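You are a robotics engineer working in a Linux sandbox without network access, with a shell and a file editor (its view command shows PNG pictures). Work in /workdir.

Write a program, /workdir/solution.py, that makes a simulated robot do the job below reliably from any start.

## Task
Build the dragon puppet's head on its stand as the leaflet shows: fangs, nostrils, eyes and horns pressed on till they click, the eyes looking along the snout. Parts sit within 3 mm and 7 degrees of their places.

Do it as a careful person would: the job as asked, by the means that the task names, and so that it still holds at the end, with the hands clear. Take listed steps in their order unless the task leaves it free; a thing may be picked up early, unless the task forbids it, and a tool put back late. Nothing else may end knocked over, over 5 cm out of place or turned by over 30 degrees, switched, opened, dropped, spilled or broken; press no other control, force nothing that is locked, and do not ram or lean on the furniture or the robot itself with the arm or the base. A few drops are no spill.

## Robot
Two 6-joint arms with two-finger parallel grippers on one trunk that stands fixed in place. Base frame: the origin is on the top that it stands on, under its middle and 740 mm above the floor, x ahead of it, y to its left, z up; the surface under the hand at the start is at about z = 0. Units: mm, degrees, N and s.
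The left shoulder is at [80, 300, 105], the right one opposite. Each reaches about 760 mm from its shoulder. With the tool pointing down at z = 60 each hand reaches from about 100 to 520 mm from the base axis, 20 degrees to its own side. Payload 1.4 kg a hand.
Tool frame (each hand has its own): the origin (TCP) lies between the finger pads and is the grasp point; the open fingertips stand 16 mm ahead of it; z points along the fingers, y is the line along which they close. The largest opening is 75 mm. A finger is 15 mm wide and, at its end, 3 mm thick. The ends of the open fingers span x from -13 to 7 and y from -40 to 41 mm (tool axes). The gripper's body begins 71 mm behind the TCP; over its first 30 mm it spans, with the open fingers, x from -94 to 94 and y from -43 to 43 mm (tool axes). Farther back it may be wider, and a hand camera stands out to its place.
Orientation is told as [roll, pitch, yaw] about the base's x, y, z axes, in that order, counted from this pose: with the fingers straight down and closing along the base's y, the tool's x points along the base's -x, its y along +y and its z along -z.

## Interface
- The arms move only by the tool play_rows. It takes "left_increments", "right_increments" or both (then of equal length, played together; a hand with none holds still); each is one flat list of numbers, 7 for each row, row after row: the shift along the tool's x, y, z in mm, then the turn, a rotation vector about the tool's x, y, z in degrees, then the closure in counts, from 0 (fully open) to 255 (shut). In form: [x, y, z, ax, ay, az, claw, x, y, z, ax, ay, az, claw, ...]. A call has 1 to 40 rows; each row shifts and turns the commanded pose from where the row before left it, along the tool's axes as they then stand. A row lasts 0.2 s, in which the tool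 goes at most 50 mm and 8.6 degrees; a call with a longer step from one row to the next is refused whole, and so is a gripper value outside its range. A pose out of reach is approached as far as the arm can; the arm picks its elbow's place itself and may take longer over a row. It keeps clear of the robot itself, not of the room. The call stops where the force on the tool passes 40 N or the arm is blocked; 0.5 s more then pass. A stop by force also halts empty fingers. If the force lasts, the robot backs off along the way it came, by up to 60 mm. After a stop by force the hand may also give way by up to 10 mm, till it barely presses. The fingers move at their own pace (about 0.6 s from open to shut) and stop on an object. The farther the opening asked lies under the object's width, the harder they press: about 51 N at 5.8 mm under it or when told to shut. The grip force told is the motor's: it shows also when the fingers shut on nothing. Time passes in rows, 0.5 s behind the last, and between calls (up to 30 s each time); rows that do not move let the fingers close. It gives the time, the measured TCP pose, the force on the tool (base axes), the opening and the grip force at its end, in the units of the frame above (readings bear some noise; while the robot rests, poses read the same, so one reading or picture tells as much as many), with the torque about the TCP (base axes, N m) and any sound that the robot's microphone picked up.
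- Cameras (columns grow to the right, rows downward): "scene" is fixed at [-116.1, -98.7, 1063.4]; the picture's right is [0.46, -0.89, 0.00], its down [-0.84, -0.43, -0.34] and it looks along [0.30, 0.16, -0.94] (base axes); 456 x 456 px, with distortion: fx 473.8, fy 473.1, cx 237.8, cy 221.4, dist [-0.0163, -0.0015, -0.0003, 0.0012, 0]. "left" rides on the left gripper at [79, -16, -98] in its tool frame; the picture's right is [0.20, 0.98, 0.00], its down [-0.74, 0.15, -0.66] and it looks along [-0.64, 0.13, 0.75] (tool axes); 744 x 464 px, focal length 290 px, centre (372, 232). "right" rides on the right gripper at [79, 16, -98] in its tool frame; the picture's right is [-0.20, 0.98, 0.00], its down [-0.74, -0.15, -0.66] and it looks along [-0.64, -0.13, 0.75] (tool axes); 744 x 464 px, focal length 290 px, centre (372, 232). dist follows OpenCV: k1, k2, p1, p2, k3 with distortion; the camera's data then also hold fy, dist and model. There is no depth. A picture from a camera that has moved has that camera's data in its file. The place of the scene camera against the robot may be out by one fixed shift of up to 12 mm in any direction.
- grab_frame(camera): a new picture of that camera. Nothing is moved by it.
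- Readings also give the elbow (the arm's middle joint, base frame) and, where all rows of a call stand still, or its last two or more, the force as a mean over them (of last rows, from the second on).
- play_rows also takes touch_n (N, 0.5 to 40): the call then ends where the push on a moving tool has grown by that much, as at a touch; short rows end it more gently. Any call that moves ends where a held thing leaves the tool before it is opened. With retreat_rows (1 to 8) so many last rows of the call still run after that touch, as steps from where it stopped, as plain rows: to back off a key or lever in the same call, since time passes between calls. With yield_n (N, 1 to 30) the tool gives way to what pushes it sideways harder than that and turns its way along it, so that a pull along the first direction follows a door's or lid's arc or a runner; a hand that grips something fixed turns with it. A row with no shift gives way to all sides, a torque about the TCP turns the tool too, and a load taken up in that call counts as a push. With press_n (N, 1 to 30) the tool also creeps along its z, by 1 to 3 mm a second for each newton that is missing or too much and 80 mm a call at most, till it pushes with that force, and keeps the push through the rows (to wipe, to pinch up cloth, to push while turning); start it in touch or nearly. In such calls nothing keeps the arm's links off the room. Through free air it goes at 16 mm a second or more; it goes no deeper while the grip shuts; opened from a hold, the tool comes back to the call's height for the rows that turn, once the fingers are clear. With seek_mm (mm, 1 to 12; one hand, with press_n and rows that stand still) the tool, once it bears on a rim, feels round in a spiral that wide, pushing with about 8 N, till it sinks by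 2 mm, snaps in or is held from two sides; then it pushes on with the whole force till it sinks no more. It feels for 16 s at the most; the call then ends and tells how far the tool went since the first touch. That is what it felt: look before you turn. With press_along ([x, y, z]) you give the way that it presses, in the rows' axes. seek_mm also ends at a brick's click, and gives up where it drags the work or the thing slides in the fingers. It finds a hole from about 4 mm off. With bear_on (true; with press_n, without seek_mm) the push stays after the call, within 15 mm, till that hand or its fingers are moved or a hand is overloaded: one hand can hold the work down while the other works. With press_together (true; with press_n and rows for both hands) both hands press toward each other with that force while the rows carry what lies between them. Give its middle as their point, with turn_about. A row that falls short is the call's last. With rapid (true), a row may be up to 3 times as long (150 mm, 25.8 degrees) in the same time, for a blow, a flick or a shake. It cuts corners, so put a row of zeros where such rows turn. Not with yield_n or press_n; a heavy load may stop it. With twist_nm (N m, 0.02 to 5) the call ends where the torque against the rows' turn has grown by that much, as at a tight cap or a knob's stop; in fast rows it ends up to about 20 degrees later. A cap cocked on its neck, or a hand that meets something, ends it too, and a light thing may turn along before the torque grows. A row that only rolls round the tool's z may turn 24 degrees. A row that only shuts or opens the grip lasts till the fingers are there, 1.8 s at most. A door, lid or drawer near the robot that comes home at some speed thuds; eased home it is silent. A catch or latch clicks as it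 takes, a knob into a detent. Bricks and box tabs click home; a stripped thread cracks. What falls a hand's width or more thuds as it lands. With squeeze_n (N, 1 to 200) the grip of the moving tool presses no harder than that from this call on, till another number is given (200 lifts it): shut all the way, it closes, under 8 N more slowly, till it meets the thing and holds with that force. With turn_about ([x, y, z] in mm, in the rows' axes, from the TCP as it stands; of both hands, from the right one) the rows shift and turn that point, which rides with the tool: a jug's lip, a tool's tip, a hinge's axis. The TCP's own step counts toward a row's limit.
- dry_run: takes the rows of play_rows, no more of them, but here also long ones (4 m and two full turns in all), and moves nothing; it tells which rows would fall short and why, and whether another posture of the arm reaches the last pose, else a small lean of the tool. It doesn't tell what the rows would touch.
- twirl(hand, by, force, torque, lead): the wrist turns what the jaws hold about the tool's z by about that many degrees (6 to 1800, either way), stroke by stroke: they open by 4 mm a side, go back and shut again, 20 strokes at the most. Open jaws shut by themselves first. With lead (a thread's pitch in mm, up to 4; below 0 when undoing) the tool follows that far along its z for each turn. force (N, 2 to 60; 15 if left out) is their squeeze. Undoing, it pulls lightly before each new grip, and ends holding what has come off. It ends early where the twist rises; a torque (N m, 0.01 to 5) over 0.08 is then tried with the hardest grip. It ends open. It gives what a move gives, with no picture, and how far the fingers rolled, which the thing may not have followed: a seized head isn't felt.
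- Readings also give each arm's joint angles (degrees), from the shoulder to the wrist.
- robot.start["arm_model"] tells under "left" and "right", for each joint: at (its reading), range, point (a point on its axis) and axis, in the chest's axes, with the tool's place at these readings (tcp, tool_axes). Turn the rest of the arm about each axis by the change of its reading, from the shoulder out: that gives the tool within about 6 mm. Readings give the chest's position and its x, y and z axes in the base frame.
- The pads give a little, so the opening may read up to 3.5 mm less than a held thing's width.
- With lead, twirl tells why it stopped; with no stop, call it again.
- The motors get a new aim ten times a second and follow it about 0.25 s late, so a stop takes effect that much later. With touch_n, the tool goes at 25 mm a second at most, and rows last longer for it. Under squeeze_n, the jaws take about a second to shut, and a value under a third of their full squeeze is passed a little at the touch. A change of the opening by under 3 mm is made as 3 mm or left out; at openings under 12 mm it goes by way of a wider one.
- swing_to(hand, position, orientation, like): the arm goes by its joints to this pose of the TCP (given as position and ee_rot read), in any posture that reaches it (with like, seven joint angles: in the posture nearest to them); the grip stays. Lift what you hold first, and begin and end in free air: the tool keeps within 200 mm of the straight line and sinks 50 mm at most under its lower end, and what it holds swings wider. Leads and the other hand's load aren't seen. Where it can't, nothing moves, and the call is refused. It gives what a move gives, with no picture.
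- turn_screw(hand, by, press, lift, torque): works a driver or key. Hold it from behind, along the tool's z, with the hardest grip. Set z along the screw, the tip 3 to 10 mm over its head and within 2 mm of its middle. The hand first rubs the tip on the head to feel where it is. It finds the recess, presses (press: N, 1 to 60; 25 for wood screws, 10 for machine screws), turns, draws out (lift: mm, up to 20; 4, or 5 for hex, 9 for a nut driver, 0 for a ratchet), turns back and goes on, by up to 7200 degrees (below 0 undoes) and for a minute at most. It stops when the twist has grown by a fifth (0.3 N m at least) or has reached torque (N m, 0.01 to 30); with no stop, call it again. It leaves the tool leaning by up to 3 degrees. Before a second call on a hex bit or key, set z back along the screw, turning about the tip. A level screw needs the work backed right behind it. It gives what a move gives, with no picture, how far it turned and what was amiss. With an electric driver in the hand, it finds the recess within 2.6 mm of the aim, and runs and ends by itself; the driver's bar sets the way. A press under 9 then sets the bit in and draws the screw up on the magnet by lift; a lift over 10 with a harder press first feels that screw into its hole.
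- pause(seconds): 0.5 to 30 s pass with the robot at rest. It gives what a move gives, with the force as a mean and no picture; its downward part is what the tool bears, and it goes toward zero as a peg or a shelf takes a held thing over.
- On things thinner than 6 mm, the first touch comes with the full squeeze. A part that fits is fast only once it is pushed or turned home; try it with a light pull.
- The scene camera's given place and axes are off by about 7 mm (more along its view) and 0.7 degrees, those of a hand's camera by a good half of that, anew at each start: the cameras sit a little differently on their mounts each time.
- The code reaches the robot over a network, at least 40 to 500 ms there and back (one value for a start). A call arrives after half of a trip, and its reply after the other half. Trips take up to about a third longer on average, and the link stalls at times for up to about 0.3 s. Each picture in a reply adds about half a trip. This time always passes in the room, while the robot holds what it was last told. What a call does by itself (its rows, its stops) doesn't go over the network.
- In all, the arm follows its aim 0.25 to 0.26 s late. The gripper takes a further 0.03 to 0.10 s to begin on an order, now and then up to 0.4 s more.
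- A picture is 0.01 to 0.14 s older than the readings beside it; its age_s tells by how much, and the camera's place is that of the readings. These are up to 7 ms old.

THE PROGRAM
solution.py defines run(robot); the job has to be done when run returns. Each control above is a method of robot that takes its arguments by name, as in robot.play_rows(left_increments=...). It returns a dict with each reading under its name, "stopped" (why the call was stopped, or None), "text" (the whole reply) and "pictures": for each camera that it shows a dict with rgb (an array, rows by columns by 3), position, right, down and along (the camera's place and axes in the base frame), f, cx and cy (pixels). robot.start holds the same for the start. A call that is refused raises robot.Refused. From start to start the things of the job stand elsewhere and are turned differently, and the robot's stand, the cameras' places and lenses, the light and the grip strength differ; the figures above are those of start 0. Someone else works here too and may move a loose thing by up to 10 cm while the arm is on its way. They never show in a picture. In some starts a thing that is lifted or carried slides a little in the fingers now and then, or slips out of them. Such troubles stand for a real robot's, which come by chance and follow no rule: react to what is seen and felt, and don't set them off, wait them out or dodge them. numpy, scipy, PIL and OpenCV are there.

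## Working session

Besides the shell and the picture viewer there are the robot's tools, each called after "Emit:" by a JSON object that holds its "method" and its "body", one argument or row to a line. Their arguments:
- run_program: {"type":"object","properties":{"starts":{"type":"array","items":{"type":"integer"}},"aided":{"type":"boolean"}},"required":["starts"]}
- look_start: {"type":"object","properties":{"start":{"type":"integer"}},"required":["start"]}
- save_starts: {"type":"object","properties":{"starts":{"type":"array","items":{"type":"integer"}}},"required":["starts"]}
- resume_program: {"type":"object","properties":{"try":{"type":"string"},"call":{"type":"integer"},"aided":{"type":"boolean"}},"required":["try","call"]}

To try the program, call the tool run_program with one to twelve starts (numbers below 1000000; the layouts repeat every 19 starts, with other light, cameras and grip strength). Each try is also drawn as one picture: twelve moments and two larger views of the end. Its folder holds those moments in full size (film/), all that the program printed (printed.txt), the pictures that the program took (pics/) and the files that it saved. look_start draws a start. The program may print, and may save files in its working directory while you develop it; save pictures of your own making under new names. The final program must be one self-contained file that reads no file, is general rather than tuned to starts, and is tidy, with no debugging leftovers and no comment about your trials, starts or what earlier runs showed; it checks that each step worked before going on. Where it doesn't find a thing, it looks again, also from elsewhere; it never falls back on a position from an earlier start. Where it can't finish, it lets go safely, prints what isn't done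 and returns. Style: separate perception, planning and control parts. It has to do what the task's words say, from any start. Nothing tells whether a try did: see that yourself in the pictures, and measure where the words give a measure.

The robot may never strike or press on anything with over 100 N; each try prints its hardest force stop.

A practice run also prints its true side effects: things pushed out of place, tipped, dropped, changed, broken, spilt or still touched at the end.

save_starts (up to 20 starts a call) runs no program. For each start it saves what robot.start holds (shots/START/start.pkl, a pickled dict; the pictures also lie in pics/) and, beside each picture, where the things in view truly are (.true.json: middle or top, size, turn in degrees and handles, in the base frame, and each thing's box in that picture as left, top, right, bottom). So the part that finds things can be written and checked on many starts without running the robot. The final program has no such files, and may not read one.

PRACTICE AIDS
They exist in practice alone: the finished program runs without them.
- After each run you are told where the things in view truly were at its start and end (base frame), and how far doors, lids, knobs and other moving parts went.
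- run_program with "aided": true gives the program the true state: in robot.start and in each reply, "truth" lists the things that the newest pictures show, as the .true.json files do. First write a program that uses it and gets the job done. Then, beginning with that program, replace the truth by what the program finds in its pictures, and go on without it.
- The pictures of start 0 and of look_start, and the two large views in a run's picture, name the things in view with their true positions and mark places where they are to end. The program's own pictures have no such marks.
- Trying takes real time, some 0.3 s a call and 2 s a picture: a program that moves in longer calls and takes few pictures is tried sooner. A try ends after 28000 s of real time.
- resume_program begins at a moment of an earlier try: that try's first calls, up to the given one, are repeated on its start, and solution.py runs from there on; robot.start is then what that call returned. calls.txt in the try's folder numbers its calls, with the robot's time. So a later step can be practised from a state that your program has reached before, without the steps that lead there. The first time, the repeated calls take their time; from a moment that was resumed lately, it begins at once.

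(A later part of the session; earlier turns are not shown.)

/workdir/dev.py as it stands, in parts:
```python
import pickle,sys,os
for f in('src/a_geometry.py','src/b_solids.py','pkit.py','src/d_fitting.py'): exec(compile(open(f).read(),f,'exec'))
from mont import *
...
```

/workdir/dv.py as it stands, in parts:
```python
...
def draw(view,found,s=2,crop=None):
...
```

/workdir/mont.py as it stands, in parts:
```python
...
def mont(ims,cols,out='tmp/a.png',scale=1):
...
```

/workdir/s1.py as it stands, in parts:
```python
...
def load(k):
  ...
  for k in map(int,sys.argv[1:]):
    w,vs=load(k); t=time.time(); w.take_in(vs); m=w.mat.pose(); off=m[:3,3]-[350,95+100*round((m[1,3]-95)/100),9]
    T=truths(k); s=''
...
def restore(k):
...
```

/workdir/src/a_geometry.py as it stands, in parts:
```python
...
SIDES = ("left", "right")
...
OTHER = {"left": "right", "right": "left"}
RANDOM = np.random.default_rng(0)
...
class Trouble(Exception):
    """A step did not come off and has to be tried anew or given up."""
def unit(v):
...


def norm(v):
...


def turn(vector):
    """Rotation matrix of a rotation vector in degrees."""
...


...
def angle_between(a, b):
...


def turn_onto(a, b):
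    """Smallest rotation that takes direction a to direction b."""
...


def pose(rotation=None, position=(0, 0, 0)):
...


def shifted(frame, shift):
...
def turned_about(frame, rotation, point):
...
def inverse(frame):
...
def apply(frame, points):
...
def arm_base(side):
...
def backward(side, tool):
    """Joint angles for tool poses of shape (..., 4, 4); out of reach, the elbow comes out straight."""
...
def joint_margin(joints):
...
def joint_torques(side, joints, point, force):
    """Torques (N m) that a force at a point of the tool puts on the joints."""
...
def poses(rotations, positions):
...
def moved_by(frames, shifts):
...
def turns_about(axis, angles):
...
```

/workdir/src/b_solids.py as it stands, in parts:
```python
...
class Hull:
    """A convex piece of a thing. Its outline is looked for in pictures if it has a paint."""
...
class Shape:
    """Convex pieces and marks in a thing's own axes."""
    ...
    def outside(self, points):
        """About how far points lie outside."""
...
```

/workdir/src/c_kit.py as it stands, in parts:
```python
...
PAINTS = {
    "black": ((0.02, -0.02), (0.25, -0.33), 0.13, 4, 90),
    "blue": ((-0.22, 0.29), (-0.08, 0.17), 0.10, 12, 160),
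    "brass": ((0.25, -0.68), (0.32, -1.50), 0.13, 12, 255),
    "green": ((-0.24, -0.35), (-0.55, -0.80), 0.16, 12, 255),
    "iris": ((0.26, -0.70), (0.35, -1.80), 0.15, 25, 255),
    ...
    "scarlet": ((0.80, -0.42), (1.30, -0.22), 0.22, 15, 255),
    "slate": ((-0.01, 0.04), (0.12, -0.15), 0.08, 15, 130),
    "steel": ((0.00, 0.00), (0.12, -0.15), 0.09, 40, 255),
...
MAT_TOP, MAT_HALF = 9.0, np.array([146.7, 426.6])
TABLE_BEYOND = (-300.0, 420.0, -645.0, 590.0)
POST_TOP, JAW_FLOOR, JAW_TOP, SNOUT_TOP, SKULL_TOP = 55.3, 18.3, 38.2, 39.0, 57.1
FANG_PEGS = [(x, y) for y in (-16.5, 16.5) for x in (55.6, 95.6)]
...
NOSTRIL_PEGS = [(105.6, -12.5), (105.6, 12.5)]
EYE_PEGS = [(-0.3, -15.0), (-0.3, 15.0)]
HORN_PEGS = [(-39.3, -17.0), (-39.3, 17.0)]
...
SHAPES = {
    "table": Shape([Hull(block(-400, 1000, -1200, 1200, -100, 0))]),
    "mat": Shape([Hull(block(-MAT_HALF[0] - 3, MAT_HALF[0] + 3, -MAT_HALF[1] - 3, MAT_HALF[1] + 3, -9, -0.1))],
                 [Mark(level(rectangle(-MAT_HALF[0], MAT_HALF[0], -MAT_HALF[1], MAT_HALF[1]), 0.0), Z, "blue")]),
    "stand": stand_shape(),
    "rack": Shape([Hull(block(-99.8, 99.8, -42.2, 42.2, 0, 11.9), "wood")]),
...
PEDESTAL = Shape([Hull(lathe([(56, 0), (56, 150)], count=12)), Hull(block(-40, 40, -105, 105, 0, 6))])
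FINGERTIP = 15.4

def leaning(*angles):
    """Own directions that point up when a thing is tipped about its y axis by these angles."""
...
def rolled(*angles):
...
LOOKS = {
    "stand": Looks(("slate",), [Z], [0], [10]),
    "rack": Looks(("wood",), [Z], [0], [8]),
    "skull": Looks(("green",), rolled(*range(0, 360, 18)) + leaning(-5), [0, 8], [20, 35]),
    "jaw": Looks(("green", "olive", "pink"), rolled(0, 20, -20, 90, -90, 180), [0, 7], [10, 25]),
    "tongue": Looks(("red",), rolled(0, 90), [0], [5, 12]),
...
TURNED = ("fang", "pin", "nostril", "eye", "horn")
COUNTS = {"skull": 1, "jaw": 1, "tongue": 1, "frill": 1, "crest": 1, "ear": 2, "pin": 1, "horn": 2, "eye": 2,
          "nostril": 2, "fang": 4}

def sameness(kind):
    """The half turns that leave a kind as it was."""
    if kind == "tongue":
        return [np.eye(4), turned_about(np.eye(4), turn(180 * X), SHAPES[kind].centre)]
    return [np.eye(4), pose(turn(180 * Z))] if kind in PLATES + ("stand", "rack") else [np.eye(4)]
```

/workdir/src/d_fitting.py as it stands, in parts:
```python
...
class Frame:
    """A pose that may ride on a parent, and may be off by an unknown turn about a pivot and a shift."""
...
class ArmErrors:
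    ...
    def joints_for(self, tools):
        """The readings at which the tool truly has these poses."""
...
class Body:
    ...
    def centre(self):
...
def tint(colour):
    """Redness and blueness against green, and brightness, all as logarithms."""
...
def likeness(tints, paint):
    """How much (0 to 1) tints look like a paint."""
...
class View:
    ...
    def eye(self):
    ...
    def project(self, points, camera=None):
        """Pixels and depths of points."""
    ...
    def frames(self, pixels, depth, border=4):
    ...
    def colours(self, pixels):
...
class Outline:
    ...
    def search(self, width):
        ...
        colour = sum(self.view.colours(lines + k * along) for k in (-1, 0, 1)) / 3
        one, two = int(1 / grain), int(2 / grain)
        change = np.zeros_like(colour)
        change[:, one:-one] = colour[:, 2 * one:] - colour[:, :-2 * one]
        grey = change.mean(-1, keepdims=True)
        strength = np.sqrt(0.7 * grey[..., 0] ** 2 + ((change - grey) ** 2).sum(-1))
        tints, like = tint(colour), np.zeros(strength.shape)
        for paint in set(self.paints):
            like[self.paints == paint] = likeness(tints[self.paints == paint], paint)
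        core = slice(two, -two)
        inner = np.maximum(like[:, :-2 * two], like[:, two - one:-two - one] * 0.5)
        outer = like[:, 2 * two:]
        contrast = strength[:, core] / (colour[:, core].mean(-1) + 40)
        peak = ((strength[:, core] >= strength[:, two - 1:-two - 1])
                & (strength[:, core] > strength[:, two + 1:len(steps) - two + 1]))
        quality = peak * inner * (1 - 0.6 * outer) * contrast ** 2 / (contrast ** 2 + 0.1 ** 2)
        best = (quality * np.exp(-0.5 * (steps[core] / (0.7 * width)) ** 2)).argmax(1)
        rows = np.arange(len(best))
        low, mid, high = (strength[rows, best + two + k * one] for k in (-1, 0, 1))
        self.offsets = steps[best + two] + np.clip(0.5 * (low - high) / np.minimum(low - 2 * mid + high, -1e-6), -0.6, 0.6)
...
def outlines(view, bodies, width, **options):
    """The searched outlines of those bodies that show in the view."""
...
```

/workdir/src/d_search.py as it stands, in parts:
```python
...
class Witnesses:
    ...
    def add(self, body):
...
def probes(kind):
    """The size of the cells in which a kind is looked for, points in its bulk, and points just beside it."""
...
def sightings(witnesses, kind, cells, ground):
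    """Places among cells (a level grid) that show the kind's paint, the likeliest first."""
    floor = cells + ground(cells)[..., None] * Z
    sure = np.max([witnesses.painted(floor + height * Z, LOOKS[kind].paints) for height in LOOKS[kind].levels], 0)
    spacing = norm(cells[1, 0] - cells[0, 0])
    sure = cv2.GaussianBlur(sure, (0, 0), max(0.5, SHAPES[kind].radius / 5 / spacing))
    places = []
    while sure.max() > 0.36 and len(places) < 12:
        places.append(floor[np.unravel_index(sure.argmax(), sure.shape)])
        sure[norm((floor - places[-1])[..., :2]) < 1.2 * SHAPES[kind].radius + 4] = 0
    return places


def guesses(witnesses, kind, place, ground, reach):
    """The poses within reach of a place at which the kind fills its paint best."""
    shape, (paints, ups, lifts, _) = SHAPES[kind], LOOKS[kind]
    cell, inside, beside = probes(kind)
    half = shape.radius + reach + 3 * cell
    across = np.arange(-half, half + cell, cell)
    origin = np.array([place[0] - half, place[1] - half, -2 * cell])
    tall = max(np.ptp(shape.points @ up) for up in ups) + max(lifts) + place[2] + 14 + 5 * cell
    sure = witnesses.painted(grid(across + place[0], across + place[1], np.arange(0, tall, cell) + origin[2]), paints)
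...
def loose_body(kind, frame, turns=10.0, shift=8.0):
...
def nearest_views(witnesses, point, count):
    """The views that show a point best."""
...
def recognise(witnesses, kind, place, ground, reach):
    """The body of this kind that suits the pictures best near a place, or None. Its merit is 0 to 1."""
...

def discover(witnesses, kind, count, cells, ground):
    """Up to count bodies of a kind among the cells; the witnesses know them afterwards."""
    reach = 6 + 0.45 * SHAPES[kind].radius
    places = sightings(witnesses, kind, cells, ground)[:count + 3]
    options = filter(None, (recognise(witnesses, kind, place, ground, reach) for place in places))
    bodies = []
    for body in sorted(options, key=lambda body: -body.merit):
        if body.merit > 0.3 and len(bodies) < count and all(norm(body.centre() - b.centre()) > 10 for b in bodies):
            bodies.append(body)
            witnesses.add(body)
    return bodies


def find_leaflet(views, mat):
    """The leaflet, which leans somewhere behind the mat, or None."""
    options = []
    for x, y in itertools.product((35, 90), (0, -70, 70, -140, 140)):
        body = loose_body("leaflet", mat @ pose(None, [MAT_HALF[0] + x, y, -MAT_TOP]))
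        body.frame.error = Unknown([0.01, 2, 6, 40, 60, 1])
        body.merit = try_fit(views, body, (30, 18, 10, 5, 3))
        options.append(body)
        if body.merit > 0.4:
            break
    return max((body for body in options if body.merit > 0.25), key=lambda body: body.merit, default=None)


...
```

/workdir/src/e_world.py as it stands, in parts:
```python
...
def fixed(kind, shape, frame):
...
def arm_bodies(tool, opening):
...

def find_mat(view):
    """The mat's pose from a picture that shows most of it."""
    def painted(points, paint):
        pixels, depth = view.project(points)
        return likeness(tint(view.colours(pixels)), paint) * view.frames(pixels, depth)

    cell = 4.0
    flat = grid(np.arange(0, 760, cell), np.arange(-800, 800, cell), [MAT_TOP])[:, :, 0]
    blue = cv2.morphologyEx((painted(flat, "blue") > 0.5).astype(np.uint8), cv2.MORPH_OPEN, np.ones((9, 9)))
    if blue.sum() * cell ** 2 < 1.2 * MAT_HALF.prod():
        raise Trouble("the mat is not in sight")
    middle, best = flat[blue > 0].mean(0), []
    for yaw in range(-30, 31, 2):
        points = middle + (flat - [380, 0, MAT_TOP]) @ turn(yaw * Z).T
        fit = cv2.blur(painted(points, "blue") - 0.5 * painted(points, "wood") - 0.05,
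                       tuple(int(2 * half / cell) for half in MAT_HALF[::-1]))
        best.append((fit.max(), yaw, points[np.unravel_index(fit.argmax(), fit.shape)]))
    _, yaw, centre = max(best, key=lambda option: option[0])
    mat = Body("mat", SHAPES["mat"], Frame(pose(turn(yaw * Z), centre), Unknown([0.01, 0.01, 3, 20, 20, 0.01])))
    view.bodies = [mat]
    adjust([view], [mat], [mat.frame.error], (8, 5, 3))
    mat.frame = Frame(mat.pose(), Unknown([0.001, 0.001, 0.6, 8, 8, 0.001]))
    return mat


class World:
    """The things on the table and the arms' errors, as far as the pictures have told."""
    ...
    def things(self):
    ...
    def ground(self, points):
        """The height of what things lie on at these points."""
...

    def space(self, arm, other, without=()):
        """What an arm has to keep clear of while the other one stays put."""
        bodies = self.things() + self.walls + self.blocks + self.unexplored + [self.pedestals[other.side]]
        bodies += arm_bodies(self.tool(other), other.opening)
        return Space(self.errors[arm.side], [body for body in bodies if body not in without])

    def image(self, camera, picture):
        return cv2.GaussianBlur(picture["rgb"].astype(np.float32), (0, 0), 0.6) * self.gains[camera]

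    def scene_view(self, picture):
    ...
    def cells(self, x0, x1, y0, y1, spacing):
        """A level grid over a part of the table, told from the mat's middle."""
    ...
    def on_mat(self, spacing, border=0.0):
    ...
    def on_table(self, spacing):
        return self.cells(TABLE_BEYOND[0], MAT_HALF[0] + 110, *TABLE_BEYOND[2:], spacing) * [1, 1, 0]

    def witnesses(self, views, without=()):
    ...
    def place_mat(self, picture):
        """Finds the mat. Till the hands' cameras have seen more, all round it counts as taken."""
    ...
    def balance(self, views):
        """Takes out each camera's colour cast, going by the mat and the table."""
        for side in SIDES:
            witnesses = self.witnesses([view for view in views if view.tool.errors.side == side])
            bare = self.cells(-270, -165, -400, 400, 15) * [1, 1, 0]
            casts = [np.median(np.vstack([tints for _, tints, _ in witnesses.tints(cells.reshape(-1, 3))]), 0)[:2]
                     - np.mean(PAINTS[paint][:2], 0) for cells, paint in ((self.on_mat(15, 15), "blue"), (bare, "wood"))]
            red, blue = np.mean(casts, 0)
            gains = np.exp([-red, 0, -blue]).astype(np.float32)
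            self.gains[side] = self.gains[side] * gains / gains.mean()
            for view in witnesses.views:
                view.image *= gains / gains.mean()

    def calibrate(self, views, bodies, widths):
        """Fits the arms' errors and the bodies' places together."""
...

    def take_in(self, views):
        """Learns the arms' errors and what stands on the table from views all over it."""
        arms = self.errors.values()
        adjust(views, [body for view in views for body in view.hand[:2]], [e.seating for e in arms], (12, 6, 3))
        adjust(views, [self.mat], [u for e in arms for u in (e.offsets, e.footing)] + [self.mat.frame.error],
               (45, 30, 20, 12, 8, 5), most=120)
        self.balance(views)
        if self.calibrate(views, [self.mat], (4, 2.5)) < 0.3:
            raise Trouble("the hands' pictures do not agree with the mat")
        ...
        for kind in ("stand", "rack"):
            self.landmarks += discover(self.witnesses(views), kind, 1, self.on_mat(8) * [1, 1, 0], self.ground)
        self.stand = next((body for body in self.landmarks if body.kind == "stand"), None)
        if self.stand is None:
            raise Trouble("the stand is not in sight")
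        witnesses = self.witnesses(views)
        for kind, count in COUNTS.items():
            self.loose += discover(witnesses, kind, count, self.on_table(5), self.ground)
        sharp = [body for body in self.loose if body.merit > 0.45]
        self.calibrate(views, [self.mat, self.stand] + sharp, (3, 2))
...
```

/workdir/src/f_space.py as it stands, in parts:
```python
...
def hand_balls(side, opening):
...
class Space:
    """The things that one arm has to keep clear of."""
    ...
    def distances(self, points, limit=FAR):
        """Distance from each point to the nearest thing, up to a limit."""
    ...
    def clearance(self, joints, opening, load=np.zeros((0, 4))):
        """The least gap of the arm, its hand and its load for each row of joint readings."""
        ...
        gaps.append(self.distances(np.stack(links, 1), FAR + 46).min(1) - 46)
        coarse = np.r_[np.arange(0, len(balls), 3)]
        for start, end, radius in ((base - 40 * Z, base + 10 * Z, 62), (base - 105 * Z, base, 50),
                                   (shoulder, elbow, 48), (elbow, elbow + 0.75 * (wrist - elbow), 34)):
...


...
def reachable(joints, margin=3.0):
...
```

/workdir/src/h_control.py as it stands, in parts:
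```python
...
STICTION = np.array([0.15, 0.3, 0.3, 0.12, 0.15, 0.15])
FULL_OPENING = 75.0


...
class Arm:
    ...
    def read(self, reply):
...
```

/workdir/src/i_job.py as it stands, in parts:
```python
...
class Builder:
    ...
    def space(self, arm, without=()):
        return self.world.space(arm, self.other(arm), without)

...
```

```bash
cd /workdir && python3 - <<'E'
s=open('src/f_space.py').read()
s=s.replace('''        coarse = np.r_[np.arange(0, len(balls), 3)]
''','''        # With the wrist over the base's axis, the tool's pose no longer tells the joints.
        gaps.append(((hand - base) * unit(shoulder - base)).sum(1) - 70)
        coarse = np.arange(0, len(balls), 3)
''')
open('src/f_space.py','w').write(s)
s=open('src/e_world.py').read()
s=s.replace('''    blue = cv2.morphologyEx(''','''    pixels, depth = view.project(flat)
    tints = tint(view.colours(pixels))[view.frames(pixels, depth)]
    blueness = np.where(tints[:, 2] > 3.3, tints[:, 1] - tints[:, 0], -1)
    view.image *= gains_against(np.median(tints[blueness >= np.percentile(blueness, 88)], 0)[:2] - middle_tint("blue"))
    blue = cv2.morphologyEx(''')
s=s.replace('''def find_mat(''','''def middle_tint(paint):
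    return np.mean(PAINTS[paint][:2], 0)


def gains_against(cast):
    gains = np.exp([-cast[0], 0, -cast[1]]).astype(np.float32)
    return gains / gains.mean()


def find_mat(''')
a=s.index('            bare = self.cells'); b=s.index('    def calibrate')
s=s[:a]+'''            bare = self.cells(-270, -180, -400, 400, 15) * [1, 1, 0]
            casts = [np.median(np.vstack([tints for _, tints, _ in witnesses.tints(cells.reshape(-1, 3))]), 0)[:2]
                     - middle_tint(paint) for cells, paint in ((self.on_mat(15, 35), "blue"), (bare, "wood"))]
            gains = gains_against(np.mean(casts, 0))
            self.gains[side] = self.gains[side] * gains
            for view in witnesses.views:
                view.image *= gains

'''+s[b:]
s=s.replace('''        self.balance(views)
        if self''','''        if self''').replace('''        arms = self.errors.values()
''','''        arms = self.errors.values()
        self.balance(views)
''')
open('src/e_world.py','w').write(s)
E
python3 - <<'E'
from dv import *
for k in range(19):
    st=pickle.load(open(f'shots/{k}/start.pkl','rb')); v=World(st).scene_view(st['pictures']['scene'])
    try: m=find_mat(v).pose(); print(k,m[:2,3].round(),end=' | ')
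    except Trouble as e: print(k,e,end=' | ')
E
sleep 100; echo; cat tmp/o1 tmp/o2 | grep -v blocks
```

```text
0 [351. 106.] | 1 [342.  -8.] | 2 [343. 197.] | 3 [339. 102.] | 4 [357. 216.] | 5 [341.  88.] | 6 [360.  57.] | 7 [341. 101.] | 8 [351. -50.] | 9 [370.  85.] | 10 [363.  -9.] | 11 [363.  88.] | 12 [347.  38.] | 13 [343.  86.] | 14 [369.  -5.] | 15 [ 367. -104.] | 16 [373. 179.] | 17 [366.  84.] | 18 [349. 114.] | 
0 43s 18 ['le0.72', 'st0.69', 'ra0.68']  sku63 jaw77 ton82(d4) fri61(d4) cre79 ear93(d4) ear86(d4) pin85 hor87[[ 251. -208.   16.]] hor83 eye67(d4) eye50(d5) nos69 nos49(d4) fan83 fan80 fan75 fan63[[512. 384.   7.]] MISSING []
2 34s 16 ['le0.70', 'st0.67', 'ra0.64']  sku61 jaw77 ton75 cre76 ear92 ear90 pin71 hor81[[ 384. -156.   16.]] hor57 eye42(d4) nos76 nos72 fan82 fan71 fan53 fan53[[245. 104.  16.]] MISSING [('frill', 1), ('eye', 1)]
3 32s 18 ['le0.69', 'st0.68', 'ra0.45']  sku65 jaw67 ton87 fri45(d5) cre81 ear74 ear67 pin64 hor88 hor82[[ 214. -167.   16.]] eye58[[ 209. -215.   23.]] eye36 nos79 nos58 fan78 fan71 fan70 fan68 MISSING []
7 26s 16 ['le0.71', 'st0.65', 'ra0.65']  sku55 jaw69 ton78(tilt 11/0) fri41(d4) cre72 ear94 ear89 pin40[[ 341. -283.   16.]] hor78 hor38[[290. -10.  15.]] eye63 nos79 nos66 fan76 fan54 fan53 MISSING [('eye', 1), ('fang', 1)]
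8 35s 18 ['le0.55', 'st0.69', 'ra0.60']  sku59[[438. 280.  44.]] jaw74[[343. 272.  29.]] ton69[[202. 295.  15.]] fri58[[ 467. -294.   46.]] cre86[[ 412. -245.   31.]] ear93[[ 413. -319.   36.]] ear89 pin78[[ 229. -171.   16.]] hor79[[ 216. -394.   16.]] hor62[[ 159. -348.    7.]] eye66[[ 247. -268.   23.]] eye46[[ 314. -452.   14.]] nos73[[ 370. -263.   16.]] nos69[[ 364. -426.   16.]] fan90[[250.  69.  19.]] fan78[[281. 290.  16.]] fan73[[214. 195.  16.]] fan72[[243. 237.  16.]] MISSING []
10 28s 18 ['le0.68', 'st0.71', 'ra0.64']  sku72 jaw73 ton89 fri48 cre77 ear91 ear88 pin58 hor79 hor55 eye59[[ 219. -217.   23.]] eye57 nos77 nos77 fan88 fan78 fan62[[512. 254.   8.]] fan54 MISSING []
13 31s 18 ['le0.67', 'st0.72', 'ra0.61']  sku64 jaw71 ton90[[253. 424.  15.]] fri63 cre86 ear88 ear73 pin72 hor84 hor67 eye65 eye42 nos77 nos55 fan82 fan77 fan74[[213. 416.  16.]] fan71 MISSING []
16 28s 18 ['le0.65', 'st0.67', 'ra0.67']  sku60 jaw68 ton91 fri59 cre72 ear93 ear88 pin64 hor83 hor50 eye51 eye34 nos75 nos56 fan85[[283. 406.  16.]] fan84 fan64 fan61[[211. 413.  15.]] MISSING []
```

```bash
cd /workdir && export OMP_NUM_THREADS=1 OPENBLAS_NUM_THREADS=1; sed -i 's/95+100\*round((m\[1,3\]-95)\/100)/[t for n,t in truths(k) if n=="crest"][0]["centre"][1]+240/' s1.py; cat > s7.py <<'E'
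from s1 import *
ims=[]
for k,items in((7,[('pin',(292,-15)),('eye',(89,-164)),('fang',(250,215))]),(2,[('frill',(465,-95)),('eye',(102,-82)),('eye',(211,-283))])):
  w,vs,off=restore(k); print([(b.kind,b.centre().round()) for b in w.loose if b.kind in('fang','eye')])
  for kind,p in items:
    p=np.r_[p,0]+off*[1,1,0]; p[2]=w.ground(p[None])[0]
    W=w.witnesses(vs,[b for b in w.loose if norm((b.centre()-p)[:2])<20])
    print(k,kind,'sight',[round(norm((q-p)[:2])) for q in sightings(W,kind,w.on_table(5),w.ground)],[round(float(W.painted((p+h*Z)[None],LOOKS[kind].paints)[0]),2) for h in LOOKS[kind].levels],len(nearest_views(W,p+8*Z,22)))
    b=recognise(W,kind,p,w.ground,6+.45*SHAPES[kind].radius); print('    ',b and (round(b.merit,2),b.centre()-off,b.pose()[2,:3]))
    near=nearest_views(W,p+8*Z,4)
    if b: W.add(b)
    for v in near:
        px,d=v.project(p+10*Z); r=int((SHAPES[kind].radius+12)*v.focal/d); ims.append(cv2.resize(draw(v,outlines(v,[b],2) if b else [],6,(px,r)),(220,220)))
    while len(ims)%4: ims.append(ims[0]*0)
ims.append(cv2.resize(cv2.imread('shots/6/pics/000_scene.png'),(220,220)))
mont(ims,8)
E
python3 s7.py
```

```text
[('eye', array([ 309., -113.,   23.])), ('fang', array([241., 218.,  19.])), ('fang', array([203., 332.,  16.])), ('fang', array([278., 325.,  16.]))]
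7 pin sight [26] [0.38, 0.36] 10
     (np.float64(0.49), array([292.23, -14.59,  15.44]), array([0.97, 0.2 , 0.12]))
7 eye sight [4, 205, 516, 270, 693, 711, 969, 395, 984, 408, 950, 491] [0.75] 5
     (np.float64(0.25), array([  87.44, -163.88,   15.97]), array([ 0.35,  0.87, -0.36]))
7 fang sight [0, 261, 278, 288, 255, 202, 465, 353, 372, 202, 449, 304] [0.92] 9
     (np.float64(0.87), array([250.33, 215.19,  18.82]), array([-0., -0.,  1.]))
[('eye', array([ 210., -282.,   13.])), ('fang', array([269., 458.,  16.])), ('fang', array([211.,  97.,  16.])), ('fang', array([181., 443.,   7.])), ('fang', array([240., 105.,  16.]))]
2 frill sight [13] [0.27, 0.44] 10
     (np.float64(0.61), array([467.21, -94.1 ,  46.32]), array([-0., -0.,  1.]))
2 eye sight [0, 860, 966, 861, 983, 997, 894, 927, 903, 883, 911, 936] [0.87] 6
     (np.float64(0.26), array([104.91, -83.32,   9.93]), array([ 0.07,  0.12, -0.99]))
2 eye sight [3, 229, 1069, 1113, 1072, 1124, 1134, 1071, 1088, 1075, 1066, 1079] [0.88] 6
     (np.float64(0.44), array([ 214.45, -283.89,   12.68]), array([ 0.1 , -0.34, -0.94]))
```

View /workdir/tmp/a.png

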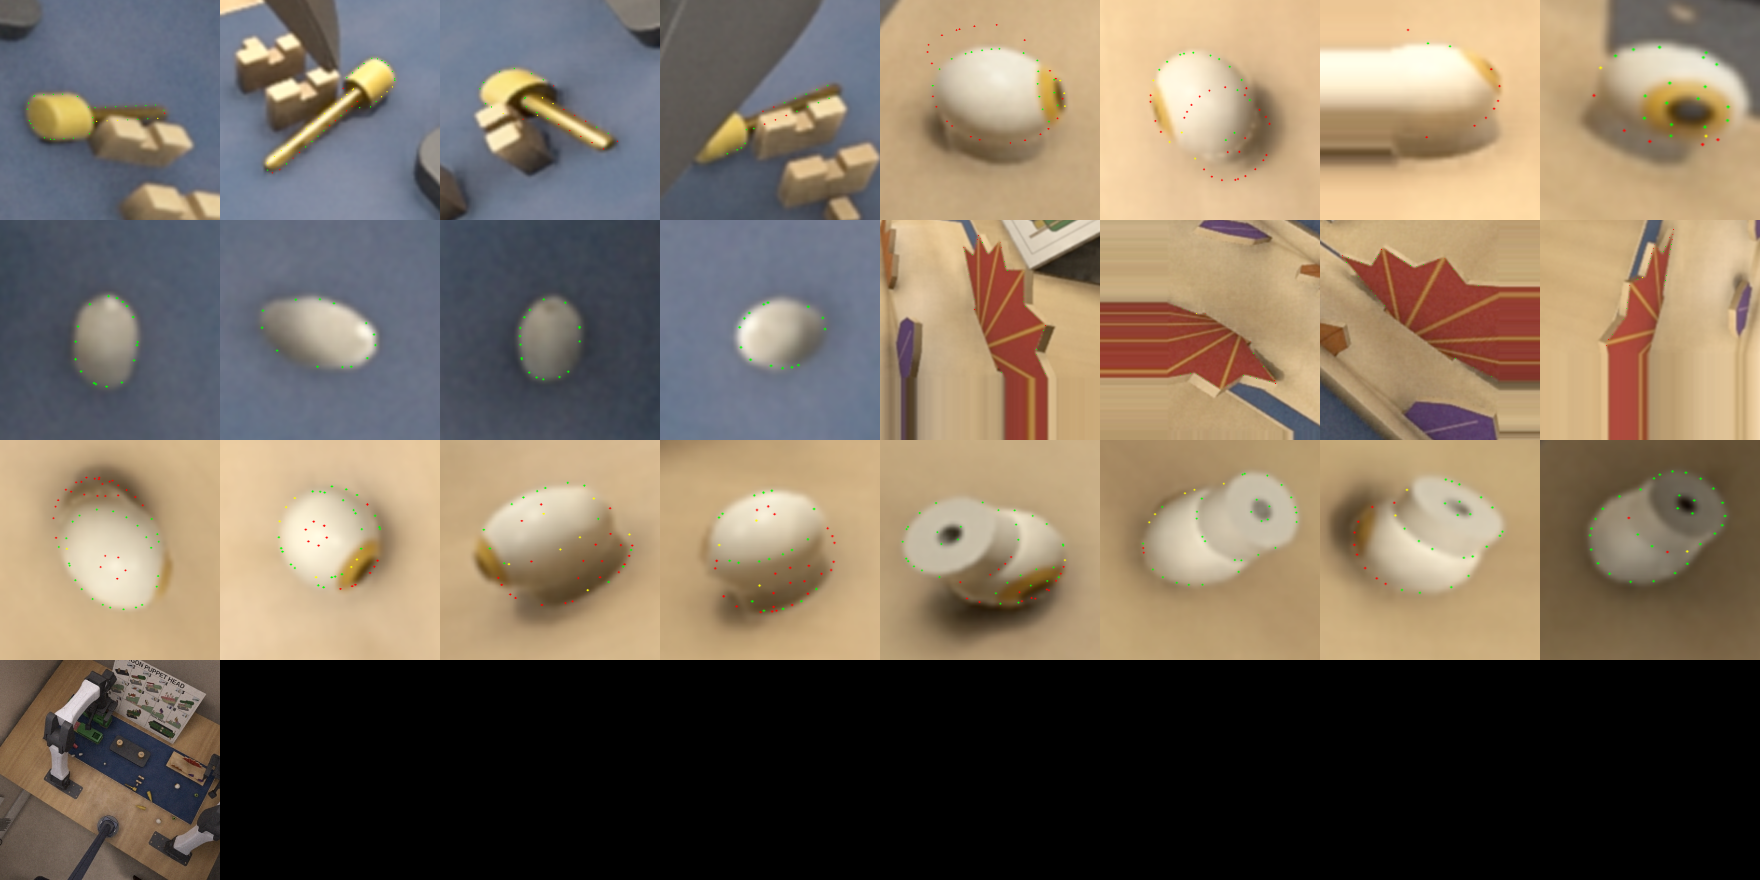

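```bash
cd /workdir && python3 - <<'E'
s=open('src/d_search.py').read()
a=s.index("    spacing = norm(cells[1, 0]"); b=s.index('def guesses')
s=s[:a]+'''    shape, spacing = SHAPES[kind], norm(cells[1, 0] - cells[0, 0])
    sure = cv2.GaussianBlur(sure, (0, 0), max(0.4, (shape.high - shape.low).min() / 5 / spacing))
    places = []
    while sure.max() > 0.38 and len(places) < 12:
        place = peak = floor[np.unravel_index(sure.argmax(), sure.shape)]
        for _ in range(3):
            weight = np.maximum(sure - 0.36, 0) * (norm((floor - place)[..., :2]) < shape.radius + 3)
            place = (floor * weight[..., None]).sum((0, 1)) / weight.sum()
        places.append(place)
        sure[np.minimum(*(norm((floor - point)[..., :2]) for point in (place, peak))) < 0.8 * shape.radius + 7] = 0
    return places


'''+s[b:]
a=s.index("def discover"); b=s.index('def find_leaflet')
s=s[:a]+'''def discover(witnesses, wanted, cells, ground):
    """Bodies among the cells, up to the wanted number of each of some look-alike kinds. The witnesses learn them."""
    options = [recognise(witnesses, kind, place, ground, 6 + 0.5 * SHAPES[kind].radius)
               for kind in wanted if wanted[kind]
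               for place in sightings(witnesses, kind, cells, ground)[:sum(wanted.values()) + 3]]
    bodies = []
    for body in sorted(filter(None, options), key=lambda body: -body.merit):
        apart = all(other.shape.outside(apply(inverse(other.pose()) @ body.pose(), probes(body.kind)[1])).min() > -0.5
                    for other in bodies)
        if body.merit > 0.28 and apart and sum(other.kind == body.kind for other in bodies) < wanted[body.kind]:
            bodies.append(body)
            witnesses.add(body)
    return bodies


'''+s[b:]
open('src/d_search.py','w').write(s)
s=open('src/d_fitting.py').read()
s=s.replace('''            like[self.paints == paint] = likeness(tints[self.paints == paint], paint)
''','''            like[self.paints == paint] = likeness(tints[self.paints == paint], paint)
        # In the shade, white takes on the tint of the table.
        like[self.paints == "white"] += 0.5 * likeness(tints[self.paints == "white"], "shaded")
''').replace("outer = like[:, 2 * two:]","outer = np.minimum(like[:, 2 * two:], 1)").replace("inner = np.maximum(like[:, :-2 * two], like[:, two - one:-two - one] * 0.5)","inner = np.minimum(np.maximum(like[:, :-2 * two], like[:, two - one:-two - one] * 0.5), 1)")
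open('src/d_fitting.py','w').write(s)
s=open('src/c_kit.py').read()
s=s.replace('''    "slate":''','''    "shaded": ((0.19, -0.30), (0.32, -0.56), 0.09, 30, 150),
    "slate":''',1)
a=s.index('COUNTS = '); b=s.index('def sameness')
s=s[:a]+'''LOOK_ALIKES = (("skull",), ("jaw",), ("tongue",), ("frill",), ("crest",), ("ear",), ("pin", "horn"), ("nostril",),
               ("eye", "fang"))

# Where a part belongs: on which base, at which pose on it, how deep it goes in, and whether it has to click.
Seat = collections.namedtuple("Seat", "kind base pose depth clicks")
SEATS = [
    Seat("jaw", "stand", pose(None, POST_TOP * Z), 9.7, False),
    Seat("tongue", "jaw", pose(None, [76.0, 0, JAW_FLOOR]), 7.6, False),
    *(Seat("fang", "jaw", pose(None, [x, y, JAW_FLOOR]), 5.6, True) for x, y in FANG_PEGS),
    Seat("skull", "jaw", pose(None, [5.0, 0, 21.0]), 17.2, False),
    Seat("pin", "jaw", pose(turn(-90 * X), [-95.2, -20.9, 28.2]), 46.8, False),
    Seat("crest", "skull", pose(None, [59.8, 0, SNOUT_TOP - 9]), 9.0, False),
    *(Seat("nostril", "skull", pose(None, [x, y, SNOUT_TOP]), 7.0, True) for x, y in NOSTRIL_PEGS),
    *(Seat("eye", "skull", pose(None, [x, y, SKULL_TOP]), 6.8, True) for x, y in EYE_PEGS),
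    *(Seat("ear", "skull", pose(None, [-74.3, y, SKULL_TOP - 9]), 9.0, False) for y in (-18, 18)),
    *(Seat("horn", "skull", pose(None, [x, y, SKULL_TOP]), 6.8, True) for x, y in HORN_PEGS),
    Seat("frill", "skull", pose(turn(90 * Z), [-111.3, 0, SKULL_TOP - 9]), 9.0, False),
]
COUNTS = collections.Counter(seat.kind for seat in SEATS)


def patch(x, y, z):
    """Points 2 mm apart or less over the given spans (or single values)."""
    spans = [np.linspace(*span, int(abs(span[1] - span[0]) / 2) + 2) if np.ndim(span) else [span] for span in (x, y, z)]
    return np.array(list(itertools.product(*spans)))


# Where a part may be gripped: along which of its axes the fingers close (None: across z from any side), its width
# there, the points midway between the pads, how many of them make a firm grip, and what speaks against the place.
Zone = collections.namedtuple("Zone", "across width points enough drawback")
ZONES = {
    "jaw": [Zone(Y, 52.0, patch((-45, 5), 0, (4, 36)), 110, 0), Zone(Y, 52.0, patch((-110, 0), 0, (4, 36)), 110, 1),
            Zone(Z, 38.2, patch((-70, 3), (-21, 21), 19.1), 90, 0.5)],
    "skull": [Zone(Y, 56.0, patch((-75, -15), 0, (22, 52)), 110, 0), Zone(Y, 56.0, patch((-115, 10), 0, (22, 52)), 110, 1),
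              Zone(Z, 39.7, patch((-80, -5), (-23, 23), 37.2), 90, 0.5), Zone(Z, 21.8, patch((35, 95), (-22, 22), 28.1), 90, 1)],
    "tongue": [Zone(Y, 15.8, patch((-32, -8), 0, (1, 8)), 22, 0), Zone(Y, 15.8, patch((-58, 50), 0, (1, 8)), 22, 1.5),
               Zone(Z, 9.1, patch((-55, 50), (-7, 7), 4.55), 30, 1)],
    "fang": [Zone(None, 12.0, patch(0, 0, (0.5, 9)), 4, 0)],
    "pin": [Zone(None, 15.8, patch(0, 0, (47.5, 61.5)), 5, 0), Zone(None, 5.0, patch(0, 0, (8, 44)), 6, 1)],
    "nostril": [Zone(None, 15.8, patch(0, 0, (2.5, 8.8)), 4, 0)],
    "eye": [Zone(None, 23.8, patch(0, 0, (10.6, 18.6)), 6, 0)],
    "horn": [Zone(None, 16.0, patch(0, 0, (1, 15.6)), 5.5, 0)],
    "crest": [Zone(Y, 4.0, np.vstack([patch((-14, 14), 0, (11, 21)), patch((-3, 3), 0, (23, 31))]), 45, 0),
              Zone(X, 56.0, patch(0, (-1, 1), (1, 21)), 12, 1)],
    "ear": [Zone(Y, 4.0, patch((-8, 8), 0, (16, 38)), 50, 0), Zone(X, 27.8, patch(0, (-1, 1), (20, 28)), 12, 1)],
    "frill": [Zone(Y, 4.0, patch((-14, 14), 0, (25, 57)), 70, 0), Zone(Y, 4.0, patch((-36, 36), 0, (15, 42)), 70, 1),
              Zone(X, 35.8, patch(0, (-1, 1), (1, 9)), 10, 1)],
}


'''+s[b:]
open('src/c_kit.py','w').write(s)
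s=open('src/e_world.py').read()
s=s.replace('discover(self.witnesses(views), kind, 1, ','discover(self.witnesses(views), {kind: 1}, ')
s=s.replace('''        witnesses = self.witnesses(views)
        for kind, count in COUNTS.items():
            self.loose += discover(witnesses, kind, count, self.on_table(5), self.ground)
''','''        self.search(views, self.on_table(5))
''')
s=s.replace('''    def take_in(''','''    def missing(self):
        """How many parts of each kind are not accounted for."""
        known = self.loose + self.built + [grip for grip in self.held.values() if grip]
        return COUNTS - collections.Counter(part.kind for part in known)

    def search(self, views, cells):
        """Looks among the cells for the parts that are not accounted for."""
        witnesses, missing = self.witnesses(views), self.missing()
        for kinds in LOOK_ALIKES:
            self.loose += discover(witnesses, {kind: missing[kind] for kind in kinds}, cells, self.ground)

    def take_in(''')
s=s.replace('''MAT_HALF[0] + 110, *TABLE_BEYOND[2:], spacing)''','''MAT_HALF[0] + 110, TABLE_BEYOND[2] + 20, TABLE_BEYOND[3] - 20, spacing)''')
open('src/e_world.py','w').write(s)
E
export OMP_NUM_THREADS=1 OPENBLAS_NUM_THREADS=1; (python3 s1.py 2 7 0 1 3 5 > tmp/o1 2>&1 & python3 s1.py 8 9 10 13 16 17 > tmp/o2 2>&1) > /dev/null &
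cat > src/g_grasping.py <<'E'


# ======================================================================
# Planning: grips and ways to carry a part
# ======================================================================

STANDOFF = 28.0
HOVER = 3.0
GOOD_ENOUGH = 4.5

# A grip: the tool's pose in the part's axes, the part's width, how far to open round it, and what speaks against it.
Grips = collections.namedtuple("Grips", "tools widths openings costs")
# One carry: the arm, its grip, where the part goes, whether that is its seat, and the grip that takes it over there.
Carry = collections.namedtuple("Carry", "side grip goal seated cost taker")


def chosen(grips, index):
    return Grips(*(field[index] for field in grips))


def pad_margin(x, z):
    """How far points (tool axes) lie within the face of a finger."""
    return np.min([FINGERTIP - 0.7 - z, 6.6 - x, (x + 5 + 0.9 * (13.7 - z)) * 0.74, z + 16], 0)


def grips_in(kind, zone, count):
    """Random grips in a zone of a kind that lie well on the pads and leave the rest of the part alone."""
    spin = turns_about(Z, RANDOM.uniform(0, 360, count)) @ Y
    across = spin if zone.across is None else zone.across * RANDOM.choice([-1, 1], (count, 1))
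    along = unit(np.cross(across, RANDOM.normal(size=(count, 3))))
    axes = np.stack([np.cross(across, along), across, along], -1)
    on_pad = np.c_[RANDOM.uniform(-5, 3, count), np.zeros(count), RANDOM.uniform(1, 13, count)]
    tools = poses(axes, RANDOM.choice(zone.points, count) - (axes @ on_pad[..., None])[..., 0])
    local = (zone.points - tools[:, None, :3, 3]) @ axes
    cover = np.clip(pad_margin(local[..., 0], local[..., 2]) / 2.0, 0, 1).sum(1) / zone.enough
    spare = RANDOM.choice([8.0, 14.0], count)
    grips = Grips(tools, np.full(count, zone.width), np.minimum(zone.width + spare, FULL_OPENING),
                  zone.drawback + 5 * (1 - np.minimum(cover, 1)) + 0.4 * (spare < 10))
    grips = chosen(grips, cover > 0.55)
    balls = hand_balls("left", zone.width + 1.0)
    centres = balls[:, :3] @ grips.tools[:, :3, :3].transpose(0, 2, 1) + grips.tools[:, None, :3, 3]
    own = Space(None, [fixed(kind, SHAPES[kind], np.eye(4))])
    return chosen(grips, (own.distances(centres, 8.0) - balls[:, 3]).min(1) > -0.4)


@functools.cache
def grips_on(kind):
    count = 9000 if kind in TURNED else 2500
    return Grips(*map(np.concatenate, zip(*(grips_in(kind, zone, count) for zone in ZONES[kind]))))


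def posture_costs(errors, tools, floor):
    """A quick measure of what speaks against tool poses: joints near their ends, or a hand in the floor."""
    corners = np.array([(x, y, z) for y in (-8, 8) for x, z in ((6.8, FINGERTIP), (-4.5, FINGERTIP), (104, -93))]
                       + [(x, y, -66) for x in (-97, 7) for y in (-46, 46)])
    costs = np.full(tools.shape[:-2], np.inf)
    above = (tools[..., 2, :3] @ corners.T).min(-1) + tools[..., 2, 3] > floor
    joints = errors.joints_for(tools[above])
    margin = joint_margin(joints)
    costs[above] = np.where(margin > 2, 3 * np.exp(-np.maximum(margin, 0) / 4), np.inf)
    return costs


def press_costs(errors, tools, goals):
    """What speaks against pressing a part home from these tool poses: the lever on the soft wrist."""
    torques = joint_torques(errors.side, backward(errors.side, tools), goals[..., :3, 3], goals[..., :3, 2])
    return 7 * norm(torques[..., 3:])


def room_costs(space, grips, places, lifts):
    """What speaks against grips on a part at these places, which it leaves or reaches by way of the lifts."""
    tools = places @ grips.tools
    costs = np.zeros(len(tools))
    stages = ((tools, 0, 0.1), (moved_by(tools, -STANDOFF * tools[:, :3, 2]), 0, 2.0),
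              (moved_by(tools, -0.4 * STANDOFF * tools[:, :3, 2]), 0, 0.5), (moved_by(tools, lifts), 1, 0.5))
    for number, (stage, shut, least) in enumerate(stages):
        for opening in np.unique(grips.openings):
            todo = np.nonzero((grips.openings == opening) & np.isfinite(costs))[0]
            if len(todo):
                joints = space.errors.joints_for(stage[todo])
                room = space.clearance(joints, grips.widths[todo[0]] if shut else opening)
                tightness = (2.5, 1.0, 0.0, 1.0)[number] * np.exp(-np.maximum(room, 0) / 1.5)
                costs[todo] += np.where((room > least) & reachable(joints, 1.5), tightness, np.inf)
    return costs


def best_places(space, grips, places, lift, floor, pressing=False, most=1000):
    """For each grip the least cost of having it on a part at one of the places, and which place that is."""
    tools = places[None] @ grips.tools[:, None]
    costs = posture_costs(space.errors, tools, floor)
    rows, columns = np.nonzero(np.isfinite(costs))
    if pressing:
        costs[rows, columns] += press_costs(space.errors, tools[rows, columns], places[columns])
    first = np.argsort(costs[rows, columns] + grips.costs[rows] + 3 * RANDOM.random(len(rows)))[:most]
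    rows, columns = rows[first], columns[first]
    exact = np.full(costs.shape, np.inf)
    exact[rows, columns] = costs[rows, columns] + room_costs(space, chosen(grips, rows), places[columns], lift)
    return exact.min(1), exact.argmin(1)


def workable(space, grips, places, lift, floor, pressing=False, keep=250, most=1000):
    """The best of the grips for a part at one of the places, their costs grown by what that takes, and the places."""
    costs, index = best_places(space, grips, places, lift, floor, pressing, most)
    order = np.argsort(grips.costs + costs + RANDOM.random(len(costs)))[:min(keep, np.isfinite(costs).sum())]
    return chosen(grips._replace(costs=grips.costs + costs), order), places[index[order]]


def alike_poses(kind, goal, step=15):
    """All poses that serve as well as the goal."""
    if kind in TURNED and kind != "eye":
        return goal @ poses(turns_about(Z, np.arange(0, 360, step)), np.zeros(3))
    return goal @ np.array(sameness(kind))


def resting(kind, up, yaw, spot, ground):
    """The pose of a kind that lies with its direction up pointing up and its middle over a spot."""
    shape, rotation = SHAPES[kind], turn(yaw * Z) @ turn_onto(up, Z)
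    middle = np.r_[spot[:2], ground + shape.centre @ up - (shape.points @ up).min()]
    return pose(rotation, middle - rotation @ shape.centre)


class CarryPlanner:
    """Finds how a part gets to its seat: at once, by way of the mat, or from hand to hand."""

    def __init__(self, world, body, seat):
        self.world, self.body, self.kind, self.seat = world, body, body.kind, seat
        self.spaces = {side: world.space(side, without=[body]) for side in SIDES}
        self.goal = world.seat_pose(seat)
        self.way_in = (seat.depth + HOVER) * self.goal[:3, 2]
        self.grips = grips_on(self.kind)
        self.picks = {side: workable(space, self.grips, body.pose()[None], 20 * Z, 0, keep=500)[0]
                      for side, space in self.spaces.items()}

    def seatable(self, side, grips, step=15, **options):
        goals = alike_poses(self.kind, self.goal, step)
        return workable(self.spaces[side], grips, goals, self.way_in, MAT_TOP, True, **options)

    def direct(self):
        for side in SIDES:
            grips, goals = self.seatable(side, self.picks[side])
            if len(goals):
                best = grips.costs.argmin()
                yield Carry(side, chosen(grips, best), goals[best], True, grips.costs[best], None)

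    @functools.cached_property
    def finals(self):
        """For each arm, grips with which it can seat the part."""
        spun = self.kind in TURNED and self.kind != "eye"
        grips = chosen(self.grips, slice(0, 700)) if spun else self.grips
        return {side: self.seatable(side, grips, keep=40 if spun else 120)[0] for side in SIDES}

    def onward(self, side, place):
        """The grips with which an arm can take the part from a place to its seat, and that place as they need it."""
        places = alike_poses(self.kind, place, 30)
        return workable(self.spaces[side], self.finals[side], places, 20 * Z, MAT_TOP, most=60)

    def stopovers(self, side, count):
        """Poses on free spots of the mat at which an arm can let the part go, and how it then comes to rest."""
        spots = self.world.free_spots(self.body, side)
        if not len(spots):
            return
        rests, lets = [], []
        for _ in range(count):
            up = RANDOM.choice(RESTS[self.kind])
            rests.append(resting(self.kind, up, RANDOM.uniform(0, 360), RANDOM.choice(spots), MAT_TOP))
            askew = turn(RANDOM.choice([0, 1]) * RIGHTS_ITSELF.get(self.kind, 0) * turn(RANDOM.uniform(0, 360) * Z) @ X)
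            let = turned_about(rests[-1], askew, apply(rests[-1], SHAPES[self.kind].centre))
            lets.append(shifted(let, (MAT_TOP - apply(let, SHAPES[self.kind].points)[:, 2].min()) * Z))
        rests, lets = np.array(rests), np.array(lets)
        for upright in (True, False):
            some = np.nonzero((rests[:, 2, 2] > 0.9) == upright)[0]
            if not len(some):
                continue
            spun = np.vstack([alike_poses(self.kind, let, 30) if not upright else let[None] for let in lets[some]])
            grips, goals = workable(self.spaces[side], chosen(self.picks[side], slice(0, 150)), spun[:400], 20 * Z, MAT_TOP, most=500)
            for index in np.argsort(grips.costs)[:8]:
                rest = rests[some[np.abs(spun - goals[index]).sum((1, 2)).argmin() * len(some) // len(spun)]]
                rest = turned_about(goals[index], turn_onto(goals[index][:3, 2], rest[:3, 2]), apply(goals[index], SHAPES[self.kind].centre))
                yield chosen(grips, index), goals[index], rest

    def by_way_of_mat(self):
        for side in SIDES:
            for grip, goal, rest in self.stopovers(side, 200):
                after = min(min(self.onward(taker, rest)[0].costs, default=np.inf) for taker in SIDES)
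                righted = angle_between(self.body.pose()[:3, 2], Z) - angle_between(rest[:3, 2], Z)
                after = min(after, 16 - righted / 30) if righted > 40 else after
                yield Carry(side, grip, goal, False, 1.5 + 0.6 * (grip.costs + after), None)

    def plan(self):
        options = list(self.direct())
        if min((carry.cost for carry in options), default=np.inf) > GOOD_ENOUGH:
            options += list(self.by_way_of_mat())
        options = [carry for carry in options if np.isfinite(carry.cost)]
        if not options:
            raise Trouble(f"no way to carry the {self.kind}")
        return min(options, key=lambda carry: carry.cost)
E
python3 - <<'E'
s=open('src/c_kit.py').read()
s=s.replace('''def sameness(''','''# The directions that point up when a kind is put down, and from how far askew (degrees) it falls into place.
RESTS = {"jaw": [Z], "skull": leaning(-4.6), "tongue": [Z], "fang": leaning(0, 0, 90), "pin": leaning(84),
         "nostril": leaning(0, 0, 90), "eye": leaning(0, 0, 80), "horn": leaning(0, 0, 98),
         "crest": rolled(90), "ear": rolled(90), "frill": rolled(90)}
RIGHTS_ITSELF = {"fang": 14, "nostril": 18, "eye": 12, "horn": 6}


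def sameness(''')
open('src/c_kit.py','w').write(s)
s=open('src/h_control.py').read().replace('FULL_OPENING = 75.0\n',''); open('src/h_control.py','w').write(s)
open('src/c_kit.py','w').write(open('src/c_kit.py').read() if 0 else '') if 0 else None
s=open('src/c_kit.py').read().replace('FINGERTIP = 15.4','FINGERTIP, FULL_OPENING = 15.4, 75.0'); open('src/c_kit.py','w').write(s)
s=open('src/e_world.py').read()
a=s.index('    def space('); b=s.index('    def image(')
s=s[:a]+'''    def space(self, side, other=None, without=()):
        """What an arm has to keep clear of, the other arm too if that is given."""
        bodies = self.things() + self.walls + self.blocks + self.unexplored + [self.pedestals[OTHER[side]]]
        if other is not None:
            tool = self.tool(other)
            bodies += arm_bodies(tool, other.opening) + self.loads(other.side, tool)
        return Space(self.errors[side], [body for body in bodies if body not in without])

    def loads(self, side, tool):
        return [self.held[side].body(tool)] if self.held[side] else []

    def base(self, seat):
        return next(body for body in self.landmarks + self.built if body.kind == seat.base)

    def seat_pose(self, seat):
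        return self.base(seat).pose() @ seat.pose

    def free_spots(self, body, side):
        """Some spots on the mat with room round them, at an easy reach for an arm."""
        spots = self.on_mat(15, body.shape.radius * 0.6 + 25).reshape(-1, 3)
        others = [thing for thing in self.things() + self.blocks if thing is not body and thing.kind not in ("table", "mat")]
        room = Space(None, others).distances(spots + 6 * Z, 200.0) - body.shape.radius * 0.6
        reach = norm((spots - arm_base(side))[:, :2])
        score = np.minimum(room, 70) - 0.15 * np.abs(reach - 340) + RANDOM.uniform(0, 20, len(spots))
        return spots[np.argsort(-np.where(room > 15, score, -np.inf))[:min(12, (room > 15).sum())]]

'''+s[b:]
s=s.replace('''        self.search(views, self.on_table(5))''','''        if self.stand.pose()[1, 0] < 0:
            self.stand.frame = loose_body("stand", self.stand.pose() @ pose(turn(180 * Z))).frame
        self.search(views, self.on_table(5))''')
open('src/e_world.py','w').write(s)
s=open('src/i_job.py').read().replace('self.world.space(arm, self.other(arm), without)','self.world.space(arm.side, self.other(arm), without)'); open('src/i_job.py','w').write(s)
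E
cat > p1.py <<'E'
from dv import *
def world(k):
    w=World(pickle.load(open(f'shots/{k%19}/start.pkl','rb'))); w.place_mat(pickle.load(open(f'shots/{k%19}/start.pkl','rb'))['pictures']['scene']); d=pickle.load(open(f'tmp/w{k}.pkl','rb'))
    for s,e in w.errors.items():
        for u,v in zip(e.unknowns,d['err'][s]): u.value=v
    w.mat.frame.nominal=d['mat']; w.unexplored=[]
    w.landmarks+=[loose_body(kd,p@pose(turn(180*Z)) if kd=='stand' and p[1,0]<0 else p) for kd,p in d['land']]; w.loose=[loose_body(kd,p) for kd,p in d['loose']]
    w.blocks=[fixed('block',Shape([Hull(p)]),f) for p,f in d['blocks']]
    return w
if __name__=='__main__':
  for k in map(int,sys.argv[1:]):
    w=world(k); print('layout',k,end=': '); T=time.time()
    for seat in SEATS:
        b=next((b for b in w.loose if b.kind==seat.kind),None)
        print(seat.kind,end='')
        for _ in range(3):
            if b is None: break
            t=time.time()
            try: c=CarryPlanner(w,b,seat).plan()
            except Trouble: print(' NONE',end=''); break
            print(f" {c.side[0]}{'' if c.seated else '~'}{c.cost:.1f}[{angle_between((b.pose()@c.grip.tools)[:3,2],-Z):.0f},{angle_between((c.goal@c.grip.tools)[:3,2],-Z):.0f}]",end='')
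            if c.seated: break
            up=min(RESTS[b.kind],key=lambda u:abs(angle_between(u,Z)-angle_between(c.goal[:3,2],Z)))
            g=c.goal if abs(up[2])<.9 else resting(b.kind,up,np.degrees(np.arctan2(c.goal[1,0],c.goal[0,0])),apply(c.goal,b.shape.centre),9); b.frame=Frame(g)
        print(end='; ')
        if b: w.loose.remove(b)
        w.built.append(fixed(seat.kind,SHAPES[seat.kind],w.seat_pose(seat)))
    print(f'{time.time()-T:.0f}s')
E
sleep 150; cat tmp/o1 tmp/o2 | grep -v blocks | sed 's/\[\[[^]]*\]\]//g; s/(d[0-9])//g'
```

```text
(no output)
```

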